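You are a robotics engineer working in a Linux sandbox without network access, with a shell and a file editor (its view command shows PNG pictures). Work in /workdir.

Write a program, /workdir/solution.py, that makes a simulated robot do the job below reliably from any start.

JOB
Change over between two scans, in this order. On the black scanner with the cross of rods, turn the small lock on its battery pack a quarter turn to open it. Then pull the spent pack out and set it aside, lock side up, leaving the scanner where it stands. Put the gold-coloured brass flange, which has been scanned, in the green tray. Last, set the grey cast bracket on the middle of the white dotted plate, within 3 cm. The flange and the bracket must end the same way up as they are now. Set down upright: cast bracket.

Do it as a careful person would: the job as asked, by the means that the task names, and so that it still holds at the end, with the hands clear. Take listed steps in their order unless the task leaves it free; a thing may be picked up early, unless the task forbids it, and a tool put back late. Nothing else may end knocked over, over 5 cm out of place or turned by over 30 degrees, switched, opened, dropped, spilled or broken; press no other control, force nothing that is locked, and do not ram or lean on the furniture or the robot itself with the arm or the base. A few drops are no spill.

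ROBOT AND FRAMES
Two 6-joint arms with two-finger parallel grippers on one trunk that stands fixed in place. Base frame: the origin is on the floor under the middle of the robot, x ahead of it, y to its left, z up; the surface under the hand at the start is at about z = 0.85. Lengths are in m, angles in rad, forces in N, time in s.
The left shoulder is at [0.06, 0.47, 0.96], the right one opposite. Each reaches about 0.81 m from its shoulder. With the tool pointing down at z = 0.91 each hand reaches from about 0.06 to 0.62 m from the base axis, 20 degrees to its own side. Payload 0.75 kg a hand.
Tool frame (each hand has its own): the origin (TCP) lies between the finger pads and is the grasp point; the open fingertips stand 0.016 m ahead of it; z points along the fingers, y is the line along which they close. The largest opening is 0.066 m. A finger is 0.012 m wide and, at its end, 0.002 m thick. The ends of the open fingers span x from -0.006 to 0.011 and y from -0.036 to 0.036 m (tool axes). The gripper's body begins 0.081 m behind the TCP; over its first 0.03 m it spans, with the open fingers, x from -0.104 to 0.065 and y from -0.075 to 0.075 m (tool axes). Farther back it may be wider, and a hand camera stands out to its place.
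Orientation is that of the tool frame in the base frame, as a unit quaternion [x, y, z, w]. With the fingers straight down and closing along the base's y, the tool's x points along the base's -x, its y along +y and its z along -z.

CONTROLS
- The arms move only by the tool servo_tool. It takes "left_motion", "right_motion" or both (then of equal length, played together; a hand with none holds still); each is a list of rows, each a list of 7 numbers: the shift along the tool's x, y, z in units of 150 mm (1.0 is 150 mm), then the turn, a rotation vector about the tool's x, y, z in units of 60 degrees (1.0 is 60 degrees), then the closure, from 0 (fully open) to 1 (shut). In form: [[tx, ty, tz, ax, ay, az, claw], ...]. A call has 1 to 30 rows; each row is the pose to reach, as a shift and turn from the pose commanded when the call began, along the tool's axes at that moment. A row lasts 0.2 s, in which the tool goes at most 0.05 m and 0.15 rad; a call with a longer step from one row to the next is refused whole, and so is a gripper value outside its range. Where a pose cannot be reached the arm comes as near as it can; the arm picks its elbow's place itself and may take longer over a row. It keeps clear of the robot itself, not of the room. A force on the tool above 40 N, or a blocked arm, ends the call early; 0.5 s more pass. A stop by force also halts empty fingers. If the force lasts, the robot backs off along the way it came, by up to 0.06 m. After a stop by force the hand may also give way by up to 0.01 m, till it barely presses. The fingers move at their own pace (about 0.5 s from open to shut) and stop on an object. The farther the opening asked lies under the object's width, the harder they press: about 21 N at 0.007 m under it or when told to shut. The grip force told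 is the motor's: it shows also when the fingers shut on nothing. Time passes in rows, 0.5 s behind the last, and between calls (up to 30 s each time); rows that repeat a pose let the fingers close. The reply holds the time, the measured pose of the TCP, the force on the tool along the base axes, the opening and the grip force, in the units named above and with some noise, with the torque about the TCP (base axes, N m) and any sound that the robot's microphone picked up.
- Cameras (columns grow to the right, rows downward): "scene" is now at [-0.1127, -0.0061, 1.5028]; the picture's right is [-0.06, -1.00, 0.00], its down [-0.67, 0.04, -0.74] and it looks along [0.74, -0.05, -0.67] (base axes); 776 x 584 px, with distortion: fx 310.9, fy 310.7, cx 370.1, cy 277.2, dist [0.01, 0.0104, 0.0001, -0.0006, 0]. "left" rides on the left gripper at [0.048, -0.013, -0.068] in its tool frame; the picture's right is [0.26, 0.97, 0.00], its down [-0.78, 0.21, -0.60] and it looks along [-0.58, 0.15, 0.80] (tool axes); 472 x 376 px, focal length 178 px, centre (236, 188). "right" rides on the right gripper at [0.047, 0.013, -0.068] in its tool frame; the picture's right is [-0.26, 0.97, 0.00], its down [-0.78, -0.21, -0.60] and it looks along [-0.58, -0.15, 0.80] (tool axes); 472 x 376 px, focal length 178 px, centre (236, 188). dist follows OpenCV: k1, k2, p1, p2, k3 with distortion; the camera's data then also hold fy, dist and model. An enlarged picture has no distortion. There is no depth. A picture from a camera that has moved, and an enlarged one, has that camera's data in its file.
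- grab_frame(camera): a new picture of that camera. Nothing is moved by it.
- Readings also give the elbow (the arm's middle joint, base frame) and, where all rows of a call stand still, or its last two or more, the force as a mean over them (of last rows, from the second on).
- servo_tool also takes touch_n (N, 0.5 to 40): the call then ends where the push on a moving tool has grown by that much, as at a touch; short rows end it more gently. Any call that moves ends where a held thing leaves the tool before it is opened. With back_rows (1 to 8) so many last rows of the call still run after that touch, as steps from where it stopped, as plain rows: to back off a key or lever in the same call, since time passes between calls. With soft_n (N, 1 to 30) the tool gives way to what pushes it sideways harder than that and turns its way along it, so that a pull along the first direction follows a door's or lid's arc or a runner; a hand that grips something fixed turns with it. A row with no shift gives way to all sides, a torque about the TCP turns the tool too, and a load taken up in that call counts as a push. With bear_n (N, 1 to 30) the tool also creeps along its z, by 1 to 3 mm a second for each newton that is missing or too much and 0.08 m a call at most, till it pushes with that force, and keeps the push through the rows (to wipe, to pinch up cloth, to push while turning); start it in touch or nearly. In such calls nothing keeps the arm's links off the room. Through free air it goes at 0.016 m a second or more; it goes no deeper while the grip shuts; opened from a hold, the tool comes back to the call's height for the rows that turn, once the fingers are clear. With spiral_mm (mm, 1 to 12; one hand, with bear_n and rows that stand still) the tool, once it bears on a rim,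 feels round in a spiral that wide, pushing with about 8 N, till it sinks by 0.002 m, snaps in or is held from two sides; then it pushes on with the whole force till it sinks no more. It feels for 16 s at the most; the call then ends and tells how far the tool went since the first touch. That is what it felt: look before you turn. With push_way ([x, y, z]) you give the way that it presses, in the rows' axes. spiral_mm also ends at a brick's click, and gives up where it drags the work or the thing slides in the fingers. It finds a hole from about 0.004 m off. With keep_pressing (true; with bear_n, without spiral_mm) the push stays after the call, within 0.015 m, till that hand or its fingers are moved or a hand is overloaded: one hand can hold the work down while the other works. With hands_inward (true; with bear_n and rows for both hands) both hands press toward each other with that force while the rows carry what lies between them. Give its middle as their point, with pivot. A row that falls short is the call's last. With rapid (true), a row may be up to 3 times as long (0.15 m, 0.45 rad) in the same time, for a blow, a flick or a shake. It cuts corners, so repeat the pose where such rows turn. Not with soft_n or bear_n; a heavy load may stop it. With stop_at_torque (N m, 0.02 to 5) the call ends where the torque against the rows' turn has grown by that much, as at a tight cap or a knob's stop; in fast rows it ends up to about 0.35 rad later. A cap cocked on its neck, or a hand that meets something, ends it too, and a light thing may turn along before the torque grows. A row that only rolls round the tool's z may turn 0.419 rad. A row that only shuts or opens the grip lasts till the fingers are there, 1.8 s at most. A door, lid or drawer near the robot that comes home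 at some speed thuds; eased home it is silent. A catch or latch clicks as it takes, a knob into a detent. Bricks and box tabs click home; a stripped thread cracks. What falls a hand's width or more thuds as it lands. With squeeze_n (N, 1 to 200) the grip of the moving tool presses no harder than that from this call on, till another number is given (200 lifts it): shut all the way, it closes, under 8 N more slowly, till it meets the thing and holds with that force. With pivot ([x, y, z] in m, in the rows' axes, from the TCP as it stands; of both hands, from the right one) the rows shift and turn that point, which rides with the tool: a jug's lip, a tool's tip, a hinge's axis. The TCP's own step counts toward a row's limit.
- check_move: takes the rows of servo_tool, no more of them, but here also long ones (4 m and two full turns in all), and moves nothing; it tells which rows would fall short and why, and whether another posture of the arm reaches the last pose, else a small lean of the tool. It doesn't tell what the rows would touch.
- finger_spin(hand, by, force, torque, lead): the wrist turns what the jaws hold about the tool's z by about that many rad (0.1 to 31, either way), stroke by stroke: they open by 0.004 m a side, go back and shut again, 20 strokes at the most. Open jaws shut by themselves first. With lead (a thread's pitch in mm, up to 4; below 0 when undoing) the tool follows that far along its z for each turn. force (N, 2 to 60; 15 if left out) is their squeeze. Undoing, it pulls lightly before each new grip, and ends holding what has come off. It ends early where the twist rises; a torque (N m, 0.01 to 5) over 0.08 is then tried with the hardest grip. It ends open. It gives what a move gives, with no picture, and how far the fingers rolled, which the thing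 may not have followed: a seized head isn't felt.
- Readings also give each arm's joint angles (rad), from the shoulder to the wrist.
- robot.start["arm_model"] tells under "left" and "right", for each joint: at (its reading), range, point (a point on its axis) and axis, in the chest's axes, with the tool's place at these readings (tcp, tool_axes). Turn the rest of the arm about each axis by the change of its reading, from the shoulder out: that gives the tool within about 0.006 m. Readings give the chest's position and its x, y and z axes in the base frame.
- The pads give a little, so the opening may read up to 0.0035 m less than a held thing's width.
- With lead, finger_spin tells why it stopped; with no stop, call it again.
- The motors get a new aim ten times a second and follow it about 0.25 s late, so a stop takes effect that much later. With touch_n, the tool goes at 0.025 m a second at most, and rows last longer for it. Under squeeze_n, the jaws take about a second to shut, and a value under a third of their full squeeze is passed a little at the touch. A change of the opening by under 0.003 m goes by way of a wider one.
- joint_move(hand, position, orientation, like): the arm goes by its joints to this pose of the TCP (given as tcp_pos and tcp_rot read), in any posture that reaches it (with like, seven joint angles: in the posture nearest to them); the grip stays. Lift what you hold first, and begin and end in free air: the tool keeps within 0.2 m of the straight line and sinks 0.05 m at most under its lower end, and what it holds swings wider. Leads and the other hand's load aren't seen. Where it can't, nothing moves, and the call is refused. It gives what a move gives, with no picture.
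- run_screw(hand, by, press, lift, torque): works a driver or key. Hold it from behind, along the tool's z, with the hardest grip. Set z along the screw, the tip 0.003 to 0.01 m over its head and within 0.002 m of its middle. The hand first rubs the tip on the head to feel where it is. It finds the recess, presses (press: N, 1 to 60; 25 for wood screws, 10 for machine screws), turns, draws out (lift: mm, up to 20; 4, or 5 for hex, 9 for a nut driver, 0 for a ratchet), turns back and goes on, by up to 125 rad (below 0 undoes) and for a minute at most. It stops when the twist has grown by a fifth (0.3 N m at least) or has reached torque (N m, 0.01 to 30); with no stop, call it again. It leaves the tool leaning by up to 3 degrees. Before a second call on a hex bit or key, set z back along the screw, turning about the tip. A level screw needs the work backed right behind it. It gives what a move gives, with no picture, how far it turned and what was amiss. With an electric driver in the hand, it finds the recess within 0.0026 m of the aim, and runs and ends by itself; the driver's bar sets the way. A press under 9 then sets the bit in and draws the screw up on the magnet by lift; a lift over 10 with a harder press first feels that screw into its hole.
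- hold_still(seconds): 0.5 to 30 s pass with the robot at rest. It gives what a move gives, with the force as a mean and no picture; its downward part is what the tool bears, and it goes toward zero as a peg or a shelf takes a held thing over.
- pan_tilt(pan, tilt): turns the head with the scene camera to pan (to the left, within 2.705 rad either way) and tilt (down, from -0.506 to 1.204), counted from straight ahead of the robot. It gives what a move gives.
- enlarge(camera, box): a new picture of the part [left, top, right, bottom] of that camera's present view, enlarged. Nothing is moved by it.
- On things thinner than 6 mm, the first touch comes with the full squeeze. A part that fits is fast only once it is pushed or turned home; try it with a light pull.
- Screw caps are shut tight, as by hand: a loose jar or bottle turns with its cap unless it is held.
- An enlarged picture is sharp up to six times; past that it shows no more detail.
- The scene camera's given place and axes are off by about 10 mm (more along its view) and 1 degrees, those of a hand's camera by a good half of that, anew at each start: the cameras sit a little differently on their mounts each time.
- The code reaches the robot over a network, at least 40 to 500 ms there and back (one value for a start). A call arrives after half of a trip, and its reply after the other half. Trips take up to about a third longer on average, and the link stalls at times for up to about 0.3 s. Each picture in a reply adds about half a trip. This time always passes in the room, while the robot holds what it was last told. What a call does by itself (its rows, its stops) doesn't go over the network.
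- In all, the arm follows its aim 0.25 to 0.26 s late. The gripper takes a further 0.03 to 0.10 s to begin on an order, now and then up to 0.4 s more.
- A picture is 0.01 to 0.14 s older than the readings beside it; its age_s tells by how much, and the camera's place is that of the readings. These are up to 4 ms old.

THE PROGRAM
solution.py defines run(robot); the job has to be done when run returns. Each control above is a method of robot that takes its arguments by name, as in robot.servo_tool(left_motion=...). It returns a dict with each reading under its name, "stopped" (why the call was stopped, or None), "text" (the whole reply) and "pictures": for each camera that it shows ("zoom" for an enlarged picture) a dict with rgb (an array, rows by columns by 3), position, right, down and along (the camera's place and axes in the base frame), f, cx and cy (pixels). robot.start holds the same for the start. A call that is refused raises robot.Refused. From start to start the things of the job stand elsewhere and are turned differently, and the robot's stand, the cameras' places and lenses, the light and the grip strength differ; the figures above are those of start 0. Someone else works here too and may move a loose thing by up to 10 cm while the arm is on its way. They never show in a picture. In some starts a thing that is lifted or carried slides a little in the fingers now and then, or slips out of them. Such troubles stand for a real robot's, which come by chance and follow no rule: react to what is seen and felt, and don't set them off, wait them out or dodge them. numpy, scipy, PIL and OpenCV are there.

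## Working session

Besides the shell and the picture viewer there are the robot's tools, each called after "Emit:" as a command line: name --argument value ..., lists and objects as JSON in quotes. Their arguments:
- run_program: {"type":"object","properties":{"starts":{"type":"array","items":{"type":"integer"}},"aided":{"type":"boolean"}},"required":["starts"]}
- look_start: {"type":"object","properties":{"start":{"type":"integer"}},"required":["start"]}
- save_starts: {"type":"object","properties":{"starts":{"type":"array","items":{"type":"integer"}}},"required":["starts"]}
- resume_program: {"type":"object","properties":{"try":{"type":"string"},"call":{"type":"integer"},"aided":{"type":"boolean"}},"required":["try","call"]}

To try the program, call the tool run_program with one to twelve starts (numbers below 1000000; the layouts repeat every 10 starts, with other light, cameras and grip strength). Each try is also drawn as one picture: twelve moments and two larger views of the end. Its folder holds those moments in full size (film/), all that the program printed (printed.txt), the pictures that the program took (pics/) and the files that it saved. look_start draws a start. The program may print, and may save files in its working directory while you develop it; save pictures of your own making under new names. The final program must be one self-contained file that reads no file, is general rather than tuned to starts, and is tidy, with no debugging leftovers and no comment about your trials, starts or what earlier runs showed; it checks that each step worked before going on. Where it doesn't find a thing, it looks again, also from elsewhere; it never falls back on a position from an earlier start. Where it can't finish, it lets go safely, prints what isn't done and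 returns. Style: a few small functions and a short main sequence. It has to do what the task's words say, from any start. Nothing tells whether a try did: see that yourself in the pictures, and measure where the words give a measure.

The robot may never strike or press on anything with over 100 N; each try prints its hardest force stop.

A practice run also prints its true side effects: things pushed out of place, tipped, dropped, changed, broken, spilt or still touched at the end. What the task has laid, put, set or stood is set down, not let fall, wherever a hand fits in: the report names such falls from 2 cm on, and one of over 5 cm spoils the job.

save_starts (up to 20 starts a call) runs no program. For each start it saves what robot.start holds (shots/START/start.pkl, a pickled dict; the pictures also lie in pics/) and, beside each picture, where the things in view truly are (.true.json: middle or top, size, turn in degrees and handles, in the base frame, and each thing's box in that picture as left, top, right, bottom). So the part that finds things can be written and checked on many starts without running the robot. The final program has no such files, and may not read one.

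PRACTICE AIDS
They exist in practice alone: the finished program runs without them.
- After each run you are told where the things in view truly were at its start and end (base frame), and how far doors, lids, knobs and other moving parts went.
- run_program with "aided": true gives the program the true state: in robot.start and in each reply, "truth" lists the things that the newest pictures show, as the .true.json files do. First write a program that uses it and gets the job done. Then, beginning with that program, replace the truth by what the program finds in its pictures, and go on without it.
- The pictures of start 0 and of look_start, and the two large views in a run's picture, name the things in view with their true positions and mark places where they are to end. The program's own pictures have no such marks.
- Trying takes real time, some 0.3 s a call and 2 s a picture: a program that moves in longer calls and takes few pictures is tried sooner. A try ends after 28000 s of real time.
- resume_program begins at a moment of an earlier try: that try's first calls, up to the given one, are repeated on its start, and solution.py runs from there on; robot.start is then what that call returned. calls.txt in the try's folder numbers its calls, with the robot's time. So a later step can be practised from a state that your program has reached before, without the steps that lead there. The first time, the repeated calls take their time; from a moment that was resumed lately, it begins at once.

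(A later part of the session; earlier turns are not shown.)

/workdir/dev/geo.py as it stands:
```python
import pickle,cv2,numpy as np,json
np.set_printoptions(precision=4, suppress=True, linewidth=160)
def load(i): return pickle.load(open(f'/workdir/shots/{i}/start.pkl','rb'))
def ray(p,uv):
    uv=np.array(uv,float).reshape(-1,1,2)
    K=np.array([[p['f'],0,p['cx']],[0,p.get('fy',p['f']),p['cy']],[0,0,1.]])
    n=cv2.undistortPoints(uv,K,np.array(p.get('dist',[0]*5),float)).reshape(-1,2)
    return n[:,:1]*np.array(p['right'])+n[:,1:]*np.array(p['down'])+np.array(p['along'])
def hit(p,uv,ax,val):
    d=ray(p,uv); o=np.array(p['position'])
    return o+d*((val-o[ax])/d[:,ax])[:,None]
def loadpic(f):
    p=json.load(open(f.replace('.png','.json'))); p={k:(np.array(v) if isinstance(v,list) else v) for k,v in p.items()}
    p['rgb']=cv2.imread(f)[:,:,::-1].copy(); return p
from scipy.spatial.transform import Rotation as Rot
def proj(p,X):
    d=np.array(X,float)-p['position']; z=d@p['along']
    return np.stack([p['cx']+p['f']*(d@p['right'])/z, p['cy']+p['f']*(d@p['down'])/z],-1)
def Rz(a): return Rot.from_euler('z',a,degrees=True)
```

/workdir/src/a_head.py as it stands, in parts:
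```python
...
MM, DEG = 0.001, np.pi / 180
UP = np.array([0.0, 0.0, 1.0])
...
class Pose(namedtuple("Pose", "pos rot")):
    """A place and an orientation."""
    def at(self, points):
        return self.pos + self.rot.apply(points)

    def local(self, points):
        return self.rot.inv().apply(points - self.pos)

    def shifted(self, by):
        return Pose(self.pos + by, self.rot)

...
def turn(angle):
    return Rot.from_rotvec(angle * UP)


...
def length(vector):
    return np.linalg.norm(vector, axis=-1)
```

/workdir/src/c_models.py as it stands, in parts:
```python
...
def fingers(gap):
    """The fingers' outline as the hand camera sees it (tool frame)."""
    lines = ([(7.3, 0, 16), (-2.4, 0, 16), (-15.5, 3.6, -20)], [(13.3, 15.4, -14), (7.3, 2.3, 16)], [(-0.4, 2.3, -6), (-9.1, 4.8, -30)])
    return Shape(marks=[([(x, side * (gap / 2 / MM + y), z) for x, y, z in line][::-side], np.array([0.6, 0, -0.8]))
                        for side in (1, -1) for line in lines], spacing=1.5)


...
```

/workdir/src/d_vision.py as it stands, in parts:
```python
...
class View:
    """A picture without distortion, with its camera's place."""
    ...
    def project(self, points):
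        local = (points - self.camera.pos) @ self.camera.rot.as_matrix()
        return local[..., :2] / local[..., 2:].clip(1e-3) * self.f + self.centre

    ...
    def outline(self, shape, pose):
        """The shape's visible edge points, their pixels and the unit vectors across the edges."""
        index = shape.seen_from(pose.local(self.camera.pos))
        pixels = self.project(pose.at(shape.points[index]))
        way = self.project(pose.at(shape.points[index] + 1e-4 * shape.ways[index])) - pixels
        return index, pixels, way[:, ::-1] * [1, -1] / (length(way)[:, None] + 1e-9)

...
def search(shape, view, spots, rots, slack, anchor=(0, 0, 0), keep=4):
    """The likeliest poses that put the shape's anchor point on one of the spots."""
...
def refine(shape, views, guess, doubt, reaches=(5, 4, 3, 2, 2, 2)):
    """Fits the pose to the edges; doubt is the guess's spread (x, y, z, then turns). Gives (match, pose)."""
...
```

View /workdir/pics/m.png

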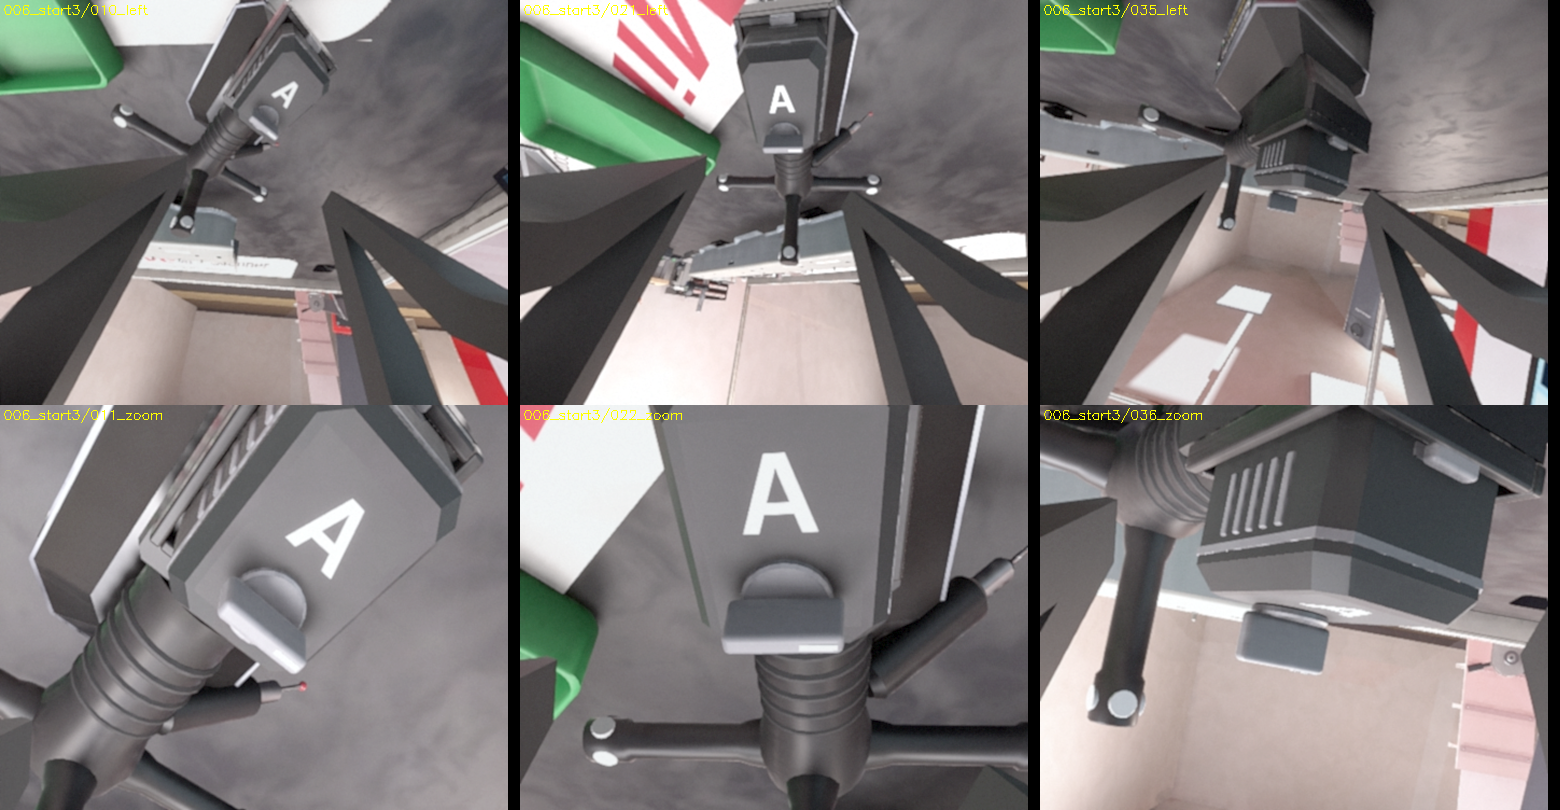

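```bash
cd /workdir && cat dev/fing3.py; cat dev/v3.py; python3 -c "
import pickle
s=pickle.load(open('shots/0/start.pkl','rb')); print(s.keys()); print({k:(v if k!='rgb' else v.shape) for k,v in s['pictures']['scene'].items()}); print({k:(v if k!='rgb' else v.shape) for k,v in s['pictures']['left'].items()}); print(s['arm_model']['left'])
"; cat runs/006_start3/pics/011_zoom.json; tail -5 runs/006_start3/calls.txt | cut -c1-300
```

```text
from calib import *
def make(q,gap):
    t1x,t2x,ty,ex,ey,oy0,ox,oy,w0x,w0y,w1x,w1y=q; marks=[]
    for s in (1,-1):
        for line in ([(t1x,ty,16),(t2x,ty,16),(ex,ey,-20)],[(ox,oy,-14),(t1x,oy0,16)],[(w0x,w0y,-6),(w1x,w1y,-30)]):
            pts=[(x,s*(gap*500+y),z) for x,y,z in line]
            marks.append((pts[::s*SG],np.array([0.6,0,-0.8])))
    return Shape(marks=marks,spacing=1.5)
SG=int(sys.argv[1])
q0=[7,-2.8,0.6,-14.2,3,2,13.3,13.9,-0.9,2.6,-9.2,4.9]
groups=[]
for s in (31,36,39):
    d=pickle.load(open(f'../runs/009_start{s}/data.pkl','rb'))
    for k in (0,2):
        vs=[]
        for D in d[k:k+2]:
            P=Pose(D['p'],Rot.from_quat(D['R']))
            for kind in ('wide','zoom'):
                V=View(D[kind]); V.camera=Pose(P.local(V.camera.pos),P.rot.inv()*V.camera.rot); vs.append((V,round(D['gap'],3)))
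        groups.append(vs)
for s in range(20):
    if s==17: continue
    S=pickle.load(open(f'../shots/{s}/start.pkl','rb'))
    for side in ('left','right'):
        P=Pose(np.array(S[side+'_tcp_pos']),Rot.from_quat(S[side+'_tcp_rot'])); V=View(S['pictures'][side]); V.camera=Pose(P.local(V.camera.pos),P.rot.inv()*V.camera.rot)
        groups.append([(V,0.066)])
g=np.arange(-14,14.1,1.5)*MM; spots=np.array(list(itertools.product(g,g,g))); sh=make(q0,0.066)
doubt=[6*MM]*3+[0.6*DEG]*3; G=[];M=[]
for vs in groups:
    c=search(sh,vs[0][0],spots,[Rot.identity()],3,keep=3)
    m,p=max((refine(sh,[vs[0][0]],p,doubt) for p in c),key=lambda t:t[0]); M.append(m)
    if m>0.3 or len(vs)>1: G.append((vs,p))
print(np.round(M,2))
q,P,E=joint(make,q0,[1.5]*12,G[:6],doubt); print(q.round(2))
for p in P: print(p.pos*1000,p.rot.as_rotvec()/DEG)
sh=make(q,0.066); R=[refine(sh,[vs[0][0]],p,doubt) for vs,p in G[6:]]
A=np.array([np.r_[p.pos*1000,p.rot.as_rotvec()/DEG] for m,p in R if m>0.35]); print(len(A),A.mean(0),A.std(0))
sheet([draw(vs[k][0],[(make(q,vs[k][1]),p)],0.8) for (vs,_),p in zip(G[:6],P) for k in (0,3)],4)
from geo import *
ims=[]
for s in (31,36,39):
    d=pickle.load(open(f'../runs/009_start{s}/data.pkl','rb'))
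    ims.append(np.hstack([cv2.resize((255*(x['wide']['rgb'][:,:,::-1]/255.)**0.6).astype(np.uint8),None,fx=.8,fy=.8,interpolation=cv2.INTER_AREA) for x in d]))
cv2.imwrite('../pics/m.png',np.vstack(ims))
dict_keys(['stopped', 'text', 't', 'left_tcp_pos', 'left_tcp_rot', 'left_wrist_force', 'left_ft_torque', 'left_finger_gap', 'left_gripper_force', 'left_joint angles', 'left_elbow', 'right_tcp_pos', 'right_tcp_rot', 'right_wrist_force', 'right_ft_torque', 'right_finger_gap', 'right_gripper_force', 'right_joint angles', 'right_elbow', 'chest position', 'chest axes', 'head pan, tilt', 'pictures', 'arm_model'])
{'position': array([-0.1127, -0.0061,  1.5028]), 'right': array([-0.0647, -0.9979,  0.    ]), 'down': array([-0.6715,  0.0435, -0.7397]), 'along': array([ 0.7381, -0.0478, -0.6729]), 'f': 310.9, 'cx': 370.1, 'cy': 277.2, 'fy': 310.7, 'dist': array([ 0.01  ,  0.0104,  0.0001, -0.0006,  0.    ]), 'model': 'radial', 'age_s': 0.023, 'rgb': (584, 776, 3)}
{'position': array([0.1798, 0.6637, 1.2026]), 'right': array([-2.557e-01,  9.668e-01,  8.000e-04]), 'down': array([0.7727, 0.2038, 0.6012]), 'along': array([ 0.581 ,  0.1543, -0.799 ]), 'f': 178.3, 'cx': 236.0, 'cy': 188.0, 'age_s': 0.029, 'rgb': (376, 472, 3)}
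{'at': [-0.89064, -0.28344, 0.0, 1.61879, 0.00122, 1.8031, -0.89117], 'range': [[-3.05433, 3.05433], [-1.81514, 1.22173], [0.0, 0.0], [0.03491, 3.10669], [-3.05433, 3.05433], [-1.8326, 2.19911], [-3.05433, 3.05433]], 'point': [[0.06, 0.47, -0.0481], [0.06, 0.47, 0.0], [0.06, 0.47, 0.0], [0.0432, 0.4492, 0.3047], [0.1655, 0.6004, 0.3513], [0.2266, 0.676, 0.3747], [0.227, 0.6762, 0.2699]], 'axis': [[0.0, 0.0, -1.0], [-0.7775, 0.6289, 0.0], [0.0, 0.0, 0.0], [-0.7775, 0.6289, 0.0], [-0.6116, -0.756, -0.2333], [-0.7773, 0.6291, -0.0013], [-0.0029, -0.0017, 1.0]], 'slides': [False, False, False, False, False, False, False], 'tcp': [0.2273, 0.6763, 0.1749], 'tool_axes': [[-1.0, -0.0001, -0.0037], [-0.0001, 1.0, 0.0017], [0.0037, 0.0017, -1.0]]}
{"position": [0.5174, 0.3495, 1.1032], "right": [0.0184, 0.9973, -0.0717], "down": [0.5699, 0.0485, 0.8202], "along": [0.8215, -0.0559, -0.5675], "f": 536.1, "cx": 216.5, "cy": 424.0, "age_s": 0.048}85 88.9 s servo_tool
86 89.9 s servo_tool
87 90.9 s servo_tool
88 91.9 s servo_tool
89 92.9 s servo_tool
```

```bash
cd /workdir && cat > src/e_arm.py <<'EOF'


def enlarged(robot, camera, wide, point, times, mount=None):
    """A closer picture round the point."""
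    half = wide.size / times / 2
    middle = np.clip(wide.project(point), half, wide.size - half)
    reply = robot.enlarge(camera=camera, box=[int(v) for v in (*(middle - half), *(middle + half))])
    return View(reply["pictures"]["zoom"], mount)


def lattice(centre, half, step):
    """Points that fill a box."""
    axes = [np.linspace(-h, h, int(2 * h / step + 1.5)) for h in half]
    return centre + np.stack(np.meshgrid(*axes), -1).reshape(-1, 3)


def best_fit(shape, views, guesses, doubt):
    return max((refine(shape, views, guess, doubt) for guess in guesses), key=lambda fit: fit[0], default=(0.0, None))


# ---------------------------------------------------------------- arms

UPPER, FORE, HAND = 0.306, 0.300, 0.200
REACH, OPEN = 0.597, 0.066
FRICTION = np.array([3, 15, 7, 4, 7, 3]) * 1e-3     # how far each joint trails its command
QUARTER = Rot.from_euler("y", 90 * DEG)


def pointing(heading, tilt):
    """Fingers tilted from straight down toward the heading, with the hand camera on the low side."""
    return Rot.from_euler("ZY", [heading, np.pi - tilt])


class Arm:
    """One arm; its commands allow for the sag and the friction of its joints."""

    def __init__(self, robot, side):
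        self.robot, self.side = robot, side
        self.shoulder = np.array([0.06, 0.47 if side == "left" else -0.47, 0.96])
        self.read(robot.start)
        self.command, self.heading, self.claw = self.pose, np.zeros(6), 0.0
        self.mount = None

    def read(self, reply):
        self.pose = Pose(np.array(reply[self.side + "_tcp_pos"]), Rot.from_quat(reply[self.side + "_tcp_rot"]))
        self.gap = reply[self.side + "_finger_gap"]
        self.last = reply

    def joints(self, pose):
        wrist = pose.at([0, 0, -HAND]) - self.shoulder
        far = min(length(wrist), UPPER + FORE - 1e-5)
        waist = np.arctan2(wrist[1], wrist[0])
        bend = np.arccos((far ** 2 - UPPER ** 2 - FORE ** 2) / (2 * UPPER * FORE))
        dip = -np.arctan2(wrist[2], length(wrist[:2])) - np.arctan2(FORE * np.sin(bend), UPPER + FORE * np.cos(bend))
        hand = Rot.from_euler("ZY", [waist, dip + bend]).inv() * pose.rot * QUARTER.inv()
        return np.r_[waist, dip, bend, hand.as_euler("XYX")]

    def tool(self, q):
        upper, fore = Rot.from_euler("ZY", q[:2]), Rot.from_euler("ZY", [q[0], q[1] + q[2]])
        rot = fore * Rot.from_euler("XYX", q[3:]) * QUARTER
        return Pose(self.shoulder + upper.apply([UPPER, 0, 0]) + fore.apply([FORE, 0, 0]) + rot.apply([0, 0, HAND]), rot)

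    def play(self, poses, **options):
        """Commands the poses one after the other. Gives why it stopped early, or None."""
        for first in range(0, len(poses), 30):
            part, lag = poses[first:first + 30], self.joints(self.command) - self.joints(self.pose)
            rows = [[*(self.command.local(p.pos) / 0.15), *((self.command.rot.inv() * p.rot).as_rotvec() / (60 * DEG)), self.claw] for p in part]
            reply = self.robot.servo_tool(**{self.side + "_motion": np.array(rows).tolist()}, **options)
            self.read(reply)
            if reply["stopped"]:
                print("STOP", reply["text"][:600])
                self.command = self.tool(self.joints(self.pose) + lag)
                return reply["stopped"]
            self.command = part[-1]

    def move(self, *targets, pace=1.0, **options):
        """Goes through the targets, joint by joint evenly; a pace of 1 is about 0.2 m/s."""
        q, aim, poses = self.joints(self.pose), self.joints(self.command), []
        for target in targets:
            change = self.joints(target) - q
            heading = np.where(abs(change) > 0.001, np.sign(change), self.heading)
            for step, speed in (((heading - self.heading) * FRICTION, 1.0), (change, pace)):
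                probe = [self.tool(aim + step * k / 8) for k in range(9)]
                size = max(max(length(a.pos - b.pos) / 0.04, (a.rot * b.rot.inv()).magnitude() / 0.13) for a, b in zip(probe, probe[1:]))
                count = int(np.ceil(8 * size / speed - 1e-6))
                poses += [self.tool(aim + step * (k + 1) / count) for k in range(count)]
                aim = aim + step
            q, self.heading = q + change, heading
        return self.play(poses + [self.tool(aim)], **options)

    def settle(self, target, within=1.0 * MM, pace=0.5):
        """Goes to the target and corrects till the readings agree with it."""
        for _ in range(6):
            stop = self.move(target, pace=pace)
            log("  settle", (self.pose.pos - target.pos) / MM, (self.pose.rot * target.rot.inv()).as_rotvec() / DEG)
            if stop or length(self.pose.pos - target.pos) < within:
                return stop

    def grip(self, gap, **options):
        self.claw = 1 - gap / OPEN
        return self.play([self.command] * 2, **options)

    def picture(self):
        return View(self.robot.grab_frame(camera=self.side)["pictures"][self.side], self.mount)

    def look(self, point, times):
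        wide = self.picture()
        return [wide, enlarged(self.robot, self.side, wide, point, times, self.mount)]

    def calibrate(self):
        """Finds how the hand camera sits on its mount, from where it shows the fingers."""
        self.mount, shape = None, fingers(self.gap)
        views = self.look(self.pose.at([0, 0, 0.005]), 1.8)
        guesses = search(shape, views[0], lattice(self.pose.pos, [0.015] * 3, 1.5 * MM), [self.pose.rot], 3)
        match, seen = best_fit(shape, views, guesses, [6 * MM] * 3 + [0.6 * DEG] * 3)
        camera, error = views[0].camera, self.pose.rot * seen.rot.inv()
        self.mount = Pose(camera.local(self.pose.at(seen.local(camera.pos))), camera.rot.inv() * error * camera.rot)
        log("mount", self.side, match, self.mount.pos / MM, self.mount.rot.as_rotvec() / DEG)
EOF
cat > dev/dbg.py <<'EOF'

import pickle
np.set_printoptions(precision=1, suppress=True, linewidth=200)
def log(*a): print(*[round(x,2) if isinstance(x,float) else x for x in a])
def truth(robot, name, r=None):
    r = r or robot.grab_frame(camera='scene')
    for t in r['truth']:
        if t['name']==name: return t
def state(a, tag=''):
    L=a.last; s=a.side
    log(tag,'t',L['t'],'pos',a.pose.pos/MM,'F',L[s+'_wrist_force'],'T',L[s+'_ft_torque'],'gap',a.gap*1000,L[s+'_gripper_force'],'q',L[s+'_joint angles'])
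_n=[0]
def dump(tag, views, items, k=1.0):
    ims=[]
    for view in views:
        a=(255*(view.rgb[:,:,::-1]/255.)**0.7).astype(np.uint8).copy()
        for (sh,pose),col in zip(items,itertools.cycle([(0,0,255),(0,255,0),(255,0,255),(255,255,0),(0,255,255)])):
            if pose is None: continue
            for u in view.outline(sh,pose)[1]:
                if abs(u).max()<1e4: cv2.circle(a,(int(u[0]*16),int(u[1]*16)),10,col,-1,cv2.LINE_AA,4)
        ims.append(a)
    H=max(a.shape[0] for a in ims)
    _n[0]+=1
    cv2.imwrite('d%02d_%s.png'%(_n[0],tag), np.hstack([cv2.copyMakeBorder(a,0,H-a.shape[0],0,0,0) for a in ims]))
EOF
cat > dev/t6.py <<'EOF'

def cyl(a,r,az,z): return a.shoulder*[1,1,0]+[r*np.cos(az),r*np.sin(az),z]
def pinch(lock, axis, angle, flip):
    """tool pose with tips on the pack's top, wing at angle"""
    wing=np.array([np.cos(angle),np.sin(angle),0]); y=np.cross(axis,wing)*flip; y/=length(y)
    rot=Rot.from_matrix(np.column_stack([np.cross(y,axis),y,axis]))
    tip=np.array([2.5*MM,0,16*MM])
    low=max((rot.apply([[sx*5*MM,sy*4*MM,0] for sx in(1,-1) for sy in (1,-1)]))[:,2])
    h=low+1.5*MM
    # the finger axis passes through the wing's middle
    p=lock+UP*max(h,0)
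    p=p+axis*[1,1,0]*(7*MM-h)/abs(axis[2])*0.5
    return Pose(p-rot.apply(tip),rot)
def run(robot):
    a=Arm(robot,'left'); T={t['name']:t for t in robot.start['truth']}
    L=np.array(T['scanner battery lock']['pivot']); yaw=T['laser scanner']['yaw']*DEG
    az=a.joints(a.pose)[0]
    a.move(Pose(cyl(a,0.14,az,1.11),pointing(0,0)),Pose(cyl(a,0.14,-50*DEG,1.11),pointing(-50*DEG,0)))
    a.move(Pose(cyl(a,0.33,-45*DEG,1.15),pointing(-45*DEG,40*DEG)))
    a.calibrate()
    d=L-a.shoulder; head=np.arctan2(d[1],d[0])
    for tilt in np.arange(0,60,1)*DEG:
        R=pointing(head,tilt); axis=R.apply(UP)
        if length(L+UP*0.01-axis*(HAND+0.016)-a.shoulder)<0.59: break
    flip=min((1,-1),key=lambda f:abs(a.joints(pinch(L,axis,yaw+45*DEG,f))[5]))
    log('tilt',tilt/DEG,'flip',flip,'rolls',[a.joints(pinch(L,axis,yaw+k*45*DEG,flip))[5]/DEG for k in range(3)])
    S=Pose(L,turn(yaw))
    for back,up in ((0.06,0.03),(0.025,0.003)):
        G=pinch(S.pos,axis,S.yaw,flip); H=G.shifted(-axis*back+UP*up)
        while length(H.at([0,0,-HAND])-a.shoulder)>REACH: H=H.shifted(-0.002*np.array([np.cos(head),np.sin(head),0]))
        a.settle(H,3*MM,1.0)
        V=a.look(S.at(PACK_MIDDLE),2.6)
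        g=search(SCANNER,V[0],lattice(S.pos,[0.02,0.02,0.012],2.5*MM),[turn(S.yaw+k*3*DEG) for k in range(-2,3)],2) if back>0.05 else [S]
        m,P=best_fit(SCANNER,V,g,[8*MM]*3+[3*DEG]*3)
        log('fit',m,(P.pos-L)/MM,(P.rot*turn(-yaw)).as_rotvec()/DEG); dump('lock',V,[(SCANNER,P),(WING,P)])
        S=P
    a.grip(0.016)
    G=pinch(S.pos,axis,S.yaw,flip)
    a.settle(G.shifted(-axis*0.015)); a.settle(G,pace=0.25); state(a,'down')
    V=a.look(S.pos,2.6); dump('down',V,[(SCANNER,P),(WING,P),(fingers(a.gap),a.pose)])
    a.grip(0); state(a,'shut')
    for k in range(1,7):
        a.move(pinch(S.pos,axis,S.yaw+k*15.5*DEG,flip),pace=0.6); state(a,'turn')
        log('   lock',truth(robot,'scanner battery lock')['now'],truth(robot,'laser scanner'))
    V=a.look(S.pos,2.6); dump('turned',V,[(SCANNER,P),(fingers(a.gap),a.pose)])
    a.grip(0.016); a.move(a.pose.shifted(-axis*0.03),pace=0.5); a.grip(OPEN)
    V=a.look(S.pos,2.6); dump('after',V,[(SCANNER,P),(WING,Pose(P.pos,P.rot*turn(90*DEG)))])
    log('   lock',truth(robot,'scanner battery lock')['now'],truth(robot,'laser scanner'))
EOF
cat > dev/mk.sh <<'EOF'
#!/bin/bash
# usage: mk.sh test.py  -> solution.py from src + debug + test
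cd /workdir; cat src/a_head.py dev/dbg.py src/[b-y]_*.py "$@" > solution.py; python3 -m py_compile solution.py && rm -rf __pycache__
EOF
chmod +x dev/mk.sh; dev/mk.sh dev/t6.py
```

```text
(no output)
```

Emit:
run_program --starts '[3]' --aided true

```text
start 3: the program ran to its end; ended at 54 s after 56 calls; force stops 0; side effects: none; picture: runs/010_start3/film.png
truly, at the start (base frame, m): scanner battery lock middle [0.586, 0.345, 0.992], turned to 0.0 degrees (shut 0.0, open 90.0); laser scanner middle [0.616, 0.32, 0.939], turned 49.0 degrees; brass flange middle [0.54, -0.09, 0.886], turned 0.0 degrees; pass tray top [0.503, 0.097, 0.854], turned -177.0 degrees; cast bracket middle [0.374, -0.142, 0.882], turned -66.0 degrees; calibration plate middle [0.54, -0.09, 0.858], turned 0.0 degrees; upright monitor middle [0.54, 0.661, 1.185], turned 0.0 degrees; parts tray middle [0.503, 0.097, 0.872], turned -177.0 degrees
truly, at the end (base frame, m): scanner battery lock middle [0.585, 0.346, 0.992], turned to 90.0 degrees (shut 0.0, open 90.0); laser scanner middle [0.616, 0.321, 0.939], turned 52.0 degrees; brass flange middle [0.54, -0.09, 0.886], turned 0.0 degrees; pass tray top [0.503, 0.097, 0.854], turned -177.0 degrees; cast bracket middle [0.374, -0.142, 0.882], turned -66.0 degrees; calibration plate middle [0.54, -0.09, 0.858], turned 0.0 degrees; battery pack middle [0.576, 0.353, 0.971], turned 52.0 degrees; parts tray middle [0.503, 0.097, 0.872], turned -177.0 degrees; upright monitor middle [0.54, 0.661, 1.185], turned 0.0 degrees
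truly, parts that move: scanner battery lock turns from 0 (shut) to 90 (open) degrees: 0 at the start, 0 to 90 on the way, 90 at the end
7 -1.2] [ 0.  -0.2 -0.2]
  settle [0.6 0.3 1.4] [-0.3 -0.2  0. ]
  settle [-1.2  1.4  0.3] [0.2 0.2 0.5]
  settle [ 1.6 -2.   1.4] [-0.3 -0.3 -0.4]
  settle [ 1.3 -0.4  1.5] [ 0.1 -0.6 -0.1]
  settle [-1.5  1.8  1. ] [0.1 0.4 0. ]
  settle [0.4 0.3 1.2] [-0.2 -0.3  0.3]
down t 32.8 pos [ 583.   342.2 1005.1] F [-5.4, 2.2, 4.9] T [0.06, 0.21, 0.03] gap 15.4 0.1 q [0.239, 0.656, 0.0, 0.771, 0.002, 1.656, -2.012]
shut t 34.4 pos [ 583.   342.5 1005. ] F [18.3, -2.7, 18.8] T [0.17, 0.67, 0.01] gap 3.0 33.0 q [0.239, 0.656, 0.0, 0.771, 0.0, 1.656, -2.011]
turn t 36.2 pos [ 582.9  342.4 1005.2] F [-9.9, 3.8, 0.1] T [0.34, 0.07, -0.11] gap 3.0 33.0 q [0.241, 0.667, 0.0, 0.75, -0.005, 1.676, -1.749]
   lock 15.3 {'name': 'laser scanner', 'centre': [0.616, 0.32, 0.94], 'size': [0.174, 0.159, 0.179], 'yaw': 49.0, 'tilt': 0, 'foot_top_z': [0.85, 1.03]}
turn t 38.4 pos [ 583.8  342.  1005.2] F [12.5, -3.0, 5.6] T [0.6, 0.26, -0.06] gap 3.0 32.7 q [0.241, 0.654, 0.0, 0.771, -0.005, 1.653, -1.48]
   lock 30.7 {'name': 'laser scanner', 'centre': [0.616, 0.32, 0.94], 'size': [0.174, 0.159, 0.179], 'yaw': 49.0, 'tilt': 0, 'foot_top_z': [0.85, 1.029]}
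turn t 40.6 pos [ 584.   342.  1005.2] F [-7.8, 3.7, 5.0] T [0.5, 0.19, -0.03] gap 3.0 32.8 q [0.239, 0.67, 0.0, 0.745, 0.0, 1.676, -1.201]
   lock 46.4 {'name': 'laser scanner', 'centre': [0.616, 0.32, 0.94], 'size': [0.174, 0.159, 0.179], 'yaw': 50.0, 'tilt': 0, 'foot_top_z': [0.85, 1.03]}
turn t 42.8 pos [ 586.   341.7 1005.1] F [-3.5, 3.0, 10.2] T [0.26, 0.69, -0.04] gap 3.0 32.4 q [0.241, 0.677, 0.0, 0.735, -0.005, 1.676, -0.929]
   lock 61.9 {'name': 'laser scanner', 'centre': [0.616, 0.32, 0.939], 'size': [0.174, 0.159, 0.179], 'yaw': 50.0, 'tilt': 0, 'foot_top_z': [0.85, 1.029]}
turn t 44.9 pos [ 586.9  342.4 1004.8] F [16.4, -2.9, 19.5] T [0.44, 0.64, -0.03] gap 3.0 32.7 q [0.236, 0.675, 0.0, 0.737, 0.007, 1.672, -0.674]
   lock 77.2 {'name': 'laser scanner', 'centre': [0.616, 0.32, 0.94], 'size': [0.174, 0.159, 0.179], 'yaw': 50.0, 'tilt': 0, 'foot_top_z': [0.85, 1.029]}
turn t 47.1 pos [ 586.2  343.2 1005.1] F [-20.4, 8.0, 0.2] T [-0.29, -0.52, -0.24] gap 3.0 33.1 q [0.237, 0.677, 0.0, 0.733, 0.0, 1.679, -0.4]
   lock 90.0 {'name': 'laser scanner', 'centre': [0.616, 0.321, 0.94], 'size': [0.174, 0.159, 0.179], 'yaw': 52.0, 'tilt': 0, 'foot_top_z': [0.85, 1.029]}
   lock 90.0 {'name': 'laser scanner', 'centre': [0.616, 0.321, 0.939], 'size': [0.174, 0.159, 0.179], 'yaw': 52.0, 'tilt': 0, 'foot_top_z': [0.85, 1.029]}
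```

```bash
cd /workdir && head -32 runs/010_start3/printed.txt | cut -c1-200; ls runs/010_start3; cat > dev/stack.py <<'EOF'
import cv2,sys,numpy as np
# usage: stack.py cols scale files...
cols,k=int(sys.argv[1]),float(sys.argv[2]); ims=[]
for f in sys.argv[3:]:
    a=cv2.resize(cv2.imread(f),None,fx=k,fy=k,interpolation=cv2.INTER_AREA if k<1 else cv2.INTER_CUBIC)
    cv2.putText(a,'/'.join(f.split('/')[1:])[:-4],(3,14),0,0.45,(0,255,255),1); ims.append(a)
H=max(a.shape[0] for a in ims);W=max(a.shape[1] for a in ims)
ims=[cv2.copyMakeBorder(a,0,H-a.shape[0],0,W-a.shape[1],0) for a in ims]
while len(ims)%cols: ims.append(ims[0]*0)
cv2.imwrite('/workdir/pics/m.png',np.vstack([np.hstack(ims[i:i+cols]) for i in range(0,len(ims),cols)]))
EOF
python3 dev/stack.py 2 0.85 runs/010_start3/d0*.png
```

```text
mount left 0.65 [-2.2 -3.1  8. ] [ 0.5  0.2 -0.1]
tilt 3.0 flip 1 rolls [np.float64(117.36105496723357), np.float64(72.39835059838416), np.float64(27.540186428325057)]
  settle [ 3.   2.6 -1. ] [-0.6  0.2 -0.6]
  settle [ 2.2  1.2 -6. ] [ 0.3 -0.   0.3]
  settle [-2.5 -0.8  4.6] [-0.3  0.1 -0.4]
  settle [ 0.9  0.5 -0. ] [ 0.5 -0.3  0.2]
fit 0.6 [-0.7  0.2 -0.6] [ 0.4 -0.5  1.9]
  settle [ 0.3 -0.2  0.8] [-0.4 -0.1  0.1]
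fit 0.68 [-1.2 -1.4 -0.8] [ 0.5 -0.4  1.8]
  settle [ 1.5 -0.2 -5.6] [0.3 0.6 0. ]
  settle [ 0.2 -2.5 -1.7] [-0.2  0.2 -0.5]
  settle [-0.3  2.3  1.5] [ 0.3 -0.6  0.8]
  settle [-2.8 -0.3  7.3] [-0.4 -0.1 -0.1]
  settle [ 0.1 -0.1 -2.3] [ 0.2  0.3 -0.2]
  settle [ 1.1 -0.7 -1.2] [ 0.  -0.2 -0.2]
  settle [0.6 0.3 1.4] [-0.3 -0.2  0. ]
  settle [-1.2  1.4  0.3] [0.2 0.2 0.5]
  settle [ 1.6 -2.   1.4] [-0.3 -0.3 -0.4]
  settle [ 1.3 -0.4  1.5] [ 0.1 -0.6 -0.1]
  settle [-1.5  1.8  1. ] [0.1 0.4 0. ]
  settle [0.4 0.3 1.2] [-0.2 -0.3  0.3]
down t 32.8 pos [ 583.   342.2 1005.1] F [-5.4, 2.2, 4.9] T [0.06, 0.21, 0.03] gap 15.4 0.1 q [0.239, 0.656, 0.0, 0.771, 0.002, 1.656, -2.012]
shut t 34.4 pos [ 583.   342.5 1005. ] F [18.3, -2.7, 18.8] T [0.17, 0.67, 0.01] gap 3.0 33.0 q [0.239, 0.656, 0.0, 0.771, 0.0, 1.656, -2.011]
turn t 36.2 pos [ 582.9  342.4 1005.2] F [-9.9, 3.8, 0.1] T [0.34, 0.07, -0.11] gap 3.0 33.0 q [0.241, 0.667, 0.0, 0.75, -0.005, 1.676, -1.749]
   lock 15.3 {'name': 'laser scanner', 'centre': [0.616, 0.32, 0.94], 'size': [0.174, 0.159, 0.179], 'yaw': 49.0, 'tilt': 0, 'foot_top_z': [0.85, 1.03]}
turn t 38.4 pos [ 583.8  342.  1005.2] F [12.5, -3.0, 5.6] T [0.6, 0.26, -0.06] gap 3.0 32.7 q [0.241, 0.654, 0.0, 0.771, -0.005, 1.653, -1.48]
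   lock 30.7 {'name': 'laser scanner', 'centre': [0.616, 0.32, 0.94], 'size': [0.174, 0.159, 0.179], 'yaw': 49.0, 'tilt': 0, 'foot_top_z': [0.85, 1.029]}
turn t 40.6 pos [ 584.   342.  1005.2] F [-7.8, 3.7, 5.0] T [0.5, 0.19, -0.03] gap 3.0 32.8 q [0.239, 0.67, 0.0, 0.745, 0.0, 1.676, -1.201]
   lock 46.4 {'name': 'laser scanner', 'centre': [0.616, 0.32, 0.94], 'size': [0.174, 0.159, 0.179], 'yaw': 50.0, 'tilt': 0, 'foot_top_z': [0.85, 1.03]}
turn t 42.8 pos [ 586.   341.7 1005.1] F [-3.5, 3.0, 10.2] T [0.26, 0.69, -0.04] gap 3.0 32.4 q [0.241, 0.677, 0.0, 0.735, -0.005, 1.676, -0.929]
   lock 61.9 {'name': 'laser scanner', 'centre': [0.616, 0.32, 0.939], 'size': [0.174, 0.159, 0.179], 'yaw': 50.0, 'tilt': 0, 'foot_top_z': [0.85, 1.029]}
turn t 44.9 pos [ 586.9  342.4 1004.8] F [16.4, -2.9, 19.5] T [0.44, 0.64, -0.03] gap 3.0 32.7 q [0.236, 0.675, 0.0, 0.737, 0.007, 1.672, -0.674]
calls.txt
d01_lock.png
d02_lock.png
d03_down.png
d04_turned.png
d05_after.png
film
film.png
pics
printed.txt
solution.py
```

View /workdir/pics/m.png

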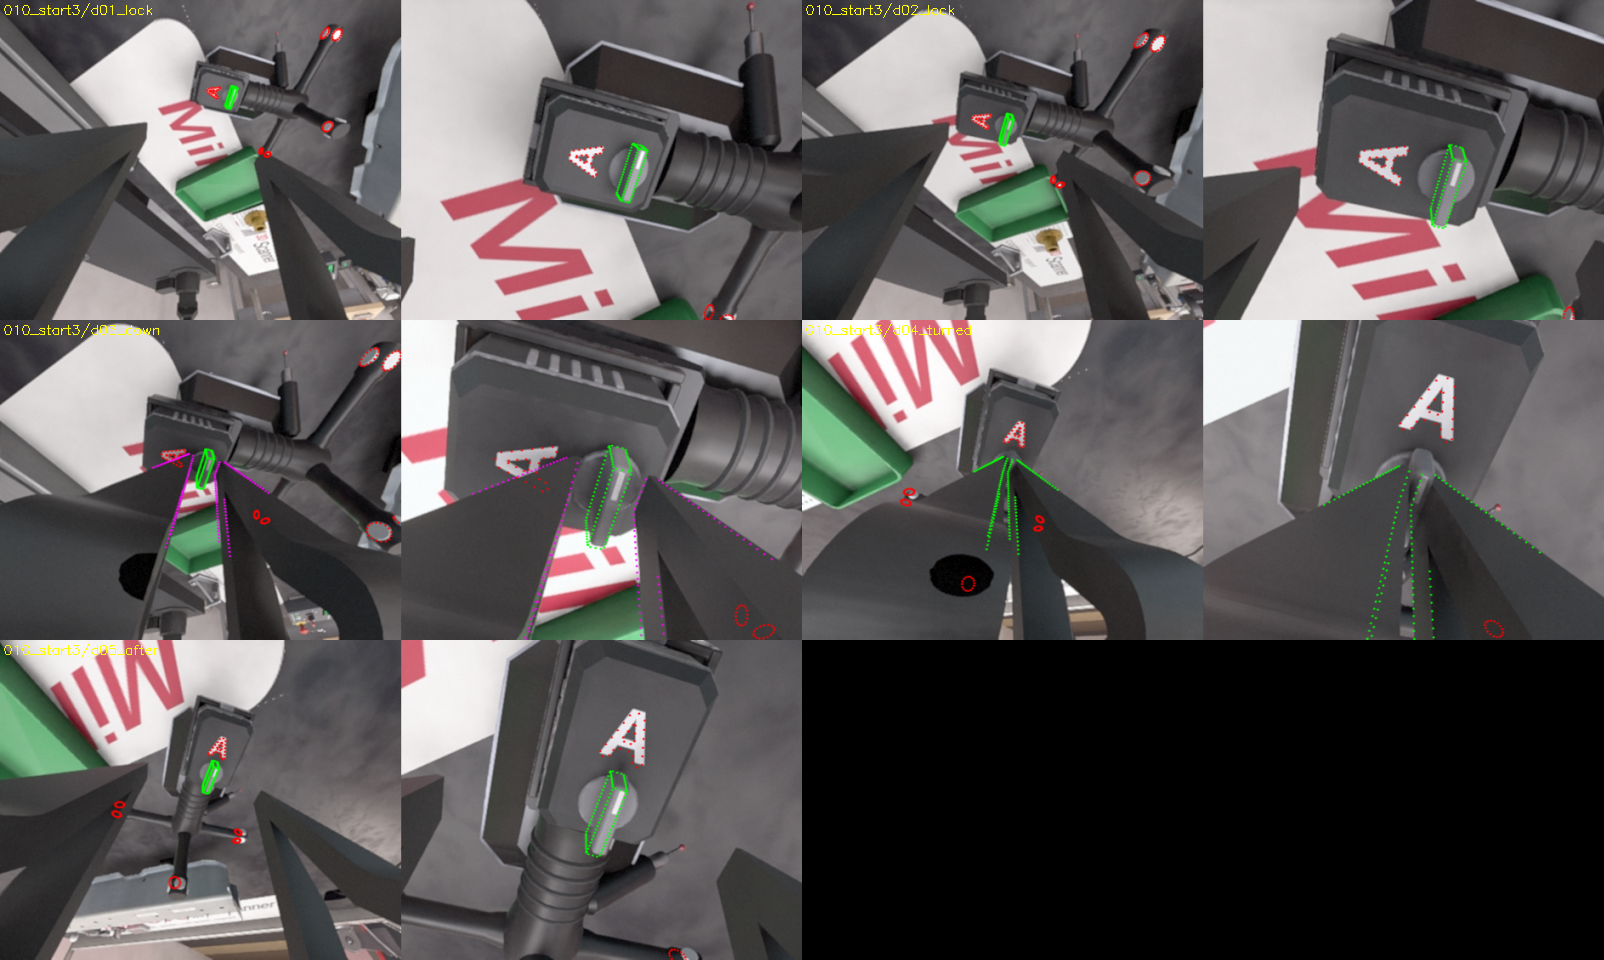

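```bash
cd /workdir && cat > dev/t7.py <<'EOF'

def cyl(a,r,az,z): return a.shoulder*[1,1,0]+[r*np.cos(az),r*np.sin(az),z]
def run(robot):
    a=Arm(robot,'right'); rng=np.random.default_rng(0); D=[]
    for r,tilt in ((0.35,0),(0.55,10),(0.69,40)):
        a.move(Pose(cyl(a,r,25*DEG,1.02),pointing(25*DEG,tilt*DEG)))
        q0=a.joints(a.command)
        amp=np.array([8,40,20,10,20,10])*1e-3
        seq=[0,1,.9,.7,.5,.3,.1,-.1,-.3,-.35,-.4,-.45,-.5,-1,-.9,-.7,-.5,-.3,-.1,.1,.3,.35,.4,.45,.5,1,-1,1,-.4,.4,-.4,.4]
        for s in seq:
            a.play([a.tool(q0+amp*s*[1,-1,1,1,1,1])]*2)
            D.append((r,s,a.joints(a.command),a.joints(a.pose),a.last['right_joint angles']))
        a.read(robot.hold_still(seconds=3)); D.append((r,9,a.joints(a.command),a.joints(a.pose),a.last['right_joint angles']))
    pickle.dump(D,open('data.pkl','wb'))
EOF
dev/mk.sh dev/t7.py
```

```text
(no output)
```

Emit:
run_program --starts '[3,14,25]' --aided true

```text
start 3: the program ran to its end; ended at 116 s after 102 calls; force stops 0; side effects: none; picture: runs/011_start3/film.png
truly, at the start (base frame, m): scanner battery lock middle [0.586, 0.345, 0.992], turned to 0.0 degrees (shut 0.0, open 90.0); laser scanner middle [0.616, 0.32, 0.939], turned 49.0 degrees; brass flange middle [0.54, -0.09, 0.886], turned 0.0 degrees; pass tray top [0.503, 0.097, 0.854], turned -177.0 degrees; cast bracket middle [0.374, -0.142, 0.882], turned -66.0 degrees; calibration plate middle [0.54, -0.09, 0.858], turned 0.0 degrees; upright monitor middle [0.54, 0.661, 1.185], turned 0.0 degrees; parts tray middle [0.503, 0.097, 0.872], turned -177.0 degrees
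truly, at the end (base frame, m): scanner battery lock middle [0.586, 0.345, 0.992], turned to 0.0 degrees (shut 0.0, open 90.0); laser scanner middle [0.616, 0.32, 0.939], turned 49.0 degrees; brass flange middle [0.54, -0.09, 0.886], turned 0.0 degrees; pass tray top [0.503, 0.097, 0.854], turned -177.0 degrees; cast bracket middle [0.374, -0.142, 0.882], turned -66.0 degrees; calibration plate middle [0.54, -0.09, 0.858], turned 0.0 degrees; pressed steel rail middle [0.871, -0.059, 0.937], turned -2.0 degrees; upright monitor middle [0.54, 0.661, 1.185], turned 0.0 degrees; parts tray middle [0.503, 0.097, 0.872], turned -177.0 degrees; gauge plunger middle [0.89, -0.56, 0.915], slid to -0.0 (shut 0.0, open 0.028)
truly, parts that move: scanner battery lock turns from 0 (shut) to 90 (open) degrees: 0 at the start, 0 to 0 on the way, 0 at the end; scan button slides from 0 (shut) to 3 (open) mm: -0 at the start, -0 to -0 on the way, -0 at the end; cell top drawer slides from 0 (shut) to 400 (open) mm: 0 at the start, 0 to 0 on the way, 0 at the end; clear button slides from 0 (shut) to 3 (open) mm: -0 at the start, -0 to -0 on the way, -0 at the end; mode dial turns from -55 (shut) to 55 (open) degrees: -55 at the start, -55 to -55 on the way, -55 at the end; print button slides from 0 (shut) to 3 (open) mm: -0 at the start, -0 to -0 on the way, -0 at the end; gauge plunger slides from 0 (shut) to 28 (open) mm: -0 at the start, -0 to -0 on the way, -0 at the end

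start 14: the program ran to its end; ended at 130 s after 102 calls; force stops 0; side effects: none; picture: runs/011_start14/film.png
truly, at the start (base frame, m): scanner battery lock middle [0.589, 0.229, 0.992], turned to 0.0 degrees (shut 0.0, open 90.0); laser scanner middle [0.611, 0.196, 0.939], turned 33.0 degrees; brass flange middle [0.54, -0.19, 0.886], turned 0.0 degrees; pass tray top [0.366, -0.058, 0.854], turned -97.0 degrees; cast bracket middle [0.356, -0.239, 0.882], turned -91.0 degrees; calibration plate middle [0.54, -0.19, 0.858], turned 0.0 degrees; parts tray middle [0.366, -0.058, 0.872], turned -97.0 degrees; upright monitor middle [0.539, 0.563, 1.185], turned -2.0 degrees
truly, at the end (base frame, m): scanner battery lock middle [0.589, 0.229, 0.992], turned to 0.0 degrees (shut 0.0, open 90.0); laser scanner middle [0.611, 0.196, 0.939], turned 33.0 degrees; brass flange middle [0.54, -0.19, 0.886], turned 0.0 degrees; pass tray top [0.366, -0.058, 0.854], turned -97.0 degrees; cast bracket middle [0.356, -0.239, 0.882], turned -91.0 degrees; calibration plate middle [0.54, -0.19, 0.858], turned 0.0 degrees; pressed steel rail middle [0.871, -0.159, 0.937], turned -2.0 degrees; upright monitor middle [0.539, 0.563, 1.185], turned -2.0 degrees; parts tray middle [0.366, -0.058, 0.872], turned -97.0 degrees; battery pack middle [0.583, 0.238, 0.971], turned 33.0 degrees
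truly, parts that move: scanner battery lock turns from 0 (shut) to 90 (open) degrees: 0 at the start, 0 to 0 on the way, 0 at the end; cell top drawer slides from 0 (shut) to 400 (open) mm: 0 at the start, 0 to 0 on the way, 0 at the end

start 25: the program ran to its end; ended at 114 s after 102 calls; force stops 0; side effects: none; picture: runs/011_start25/film.png
truly, at the start (base frame, m): scanner battery lock middle [0.617, 0.201, 0.992], turned to 0.0 degrees (shut 0.0, open 90.0); laser scanner middle [0.656, 0.209, 0.939], turned 102.0 degrees; brass flange middle [0.54, -0.19, 0.886], turned 0.0 degrees; pass tray top [0.375, 0.005, 0.854], turned -107.0 degrees; cast bracket middle [0.333, -0.206, 0.882], turned 116.0 degrees; calibration plate middle [0.54, -0.19, 0.858], turned 0.0 degrees; upright monitor middle [0.54, 0.561, 1.185], turned 0.0 degrees; parts tray middle [0.375, 0.005, 0.872], turned -107.0 degrees
truly, at the end (base frame, m): scanner battery lock middle [0.617, 0.201, 0.992], turned to 0.0 degrees (shut 0.0, open 90.0); laser scanner middle [0.656, 0.209, 0.939], turned 102.0 degrees; brass flange middle [0.54, -0.19, 0.886], turned 0.0 degrees; pass tray top [0.375, 0.005, 0.854], turned -107.0 degrees; cast bracket middle [0.333, -0.206, 0.882], turned 116.0 degrees; calibration plate middle [0.54, -0.19, 0.858], turned 0.0 degrees; pressed steel rail middle [0.871, -0.159, 0.937], turned -2.0 degrees; upright monitor middle [0.54, 0.561, 1.185], turned 0.0 degrees; battery pack middle [0.606, 0.198, 0.971], turned 102.0 degrees; parts tray middle [0.375, 0.005, 0.872], turned -107.0 degrees
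truly, parts that move: scanner battery lock turns from 0 (shut) to 90 (open) degrees: 0 at the start, 0 to 0 on the way, 0 at the end; cell top drawer slides from 0 (shut) to 400 (open) mm: 0 at the start, 0 to 0 on the way, 0 at the end
```

```bash
cd /workdir && python3 -c "import matplotlib; print(matplotlib.__version__)"; cat > dev/fr.py <<'EOF'
import pickle,numpy as np,cv2
np.set_printoptions(precision=1,suppress=True,linewidth=200)
rows=[]
for s in (3,14,25):
    D=pickle.load(open(f'runs/011_start{s}/data.pkl','rb'))
    for r in (0.35,0.69):
        d=[x for x in D if x[0]==r]; C=np.array([x[2] for x in d]); M=np.array([x[3] for x in d]); row=[]
        for j in range(6):
            im=np.full((190,260,3),255,np.uint8); c=(C[:,j]-C[0,j])*1000; m=(M[:,j]-C[0,j])*1000; A=abs(c).max()
            P=np.c_[130+c/A*120, 95-(m-(m.max()+m.min())/2)/A*85].astype(int)
            cv2.polylines(im,[P[:27].reshape(-1,1,2)],False,(200,0,0),1,cv2.LINE_AA)
            for k,p in enumerate(P): cv2.circle(im,tuple(map(int,p)),2,(0,0,255) if k>26 else (0,0,0),-1)
            cv2.putText(im,f's{s} r{r} j{j} amp{A:.0f} span{(m.max()-m.min())/2:.1f}',(3,12),0,0.4,(0,0,0)); row.append(im)
        rows.append(np.hstack(row))
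cv2.imwrite('pics/m.png',np.vstack(rows))
EOF
python3 dev/fr.py
```

```text
Traceback (most recent call last):
  File "<string>", line 1, in <module>
    import matplotlib; print(matplotlib.__version__)
    ^^^^^^^^^^^^^^^^^
ModuleNotFoundError: No module named 'matplotlib'
```

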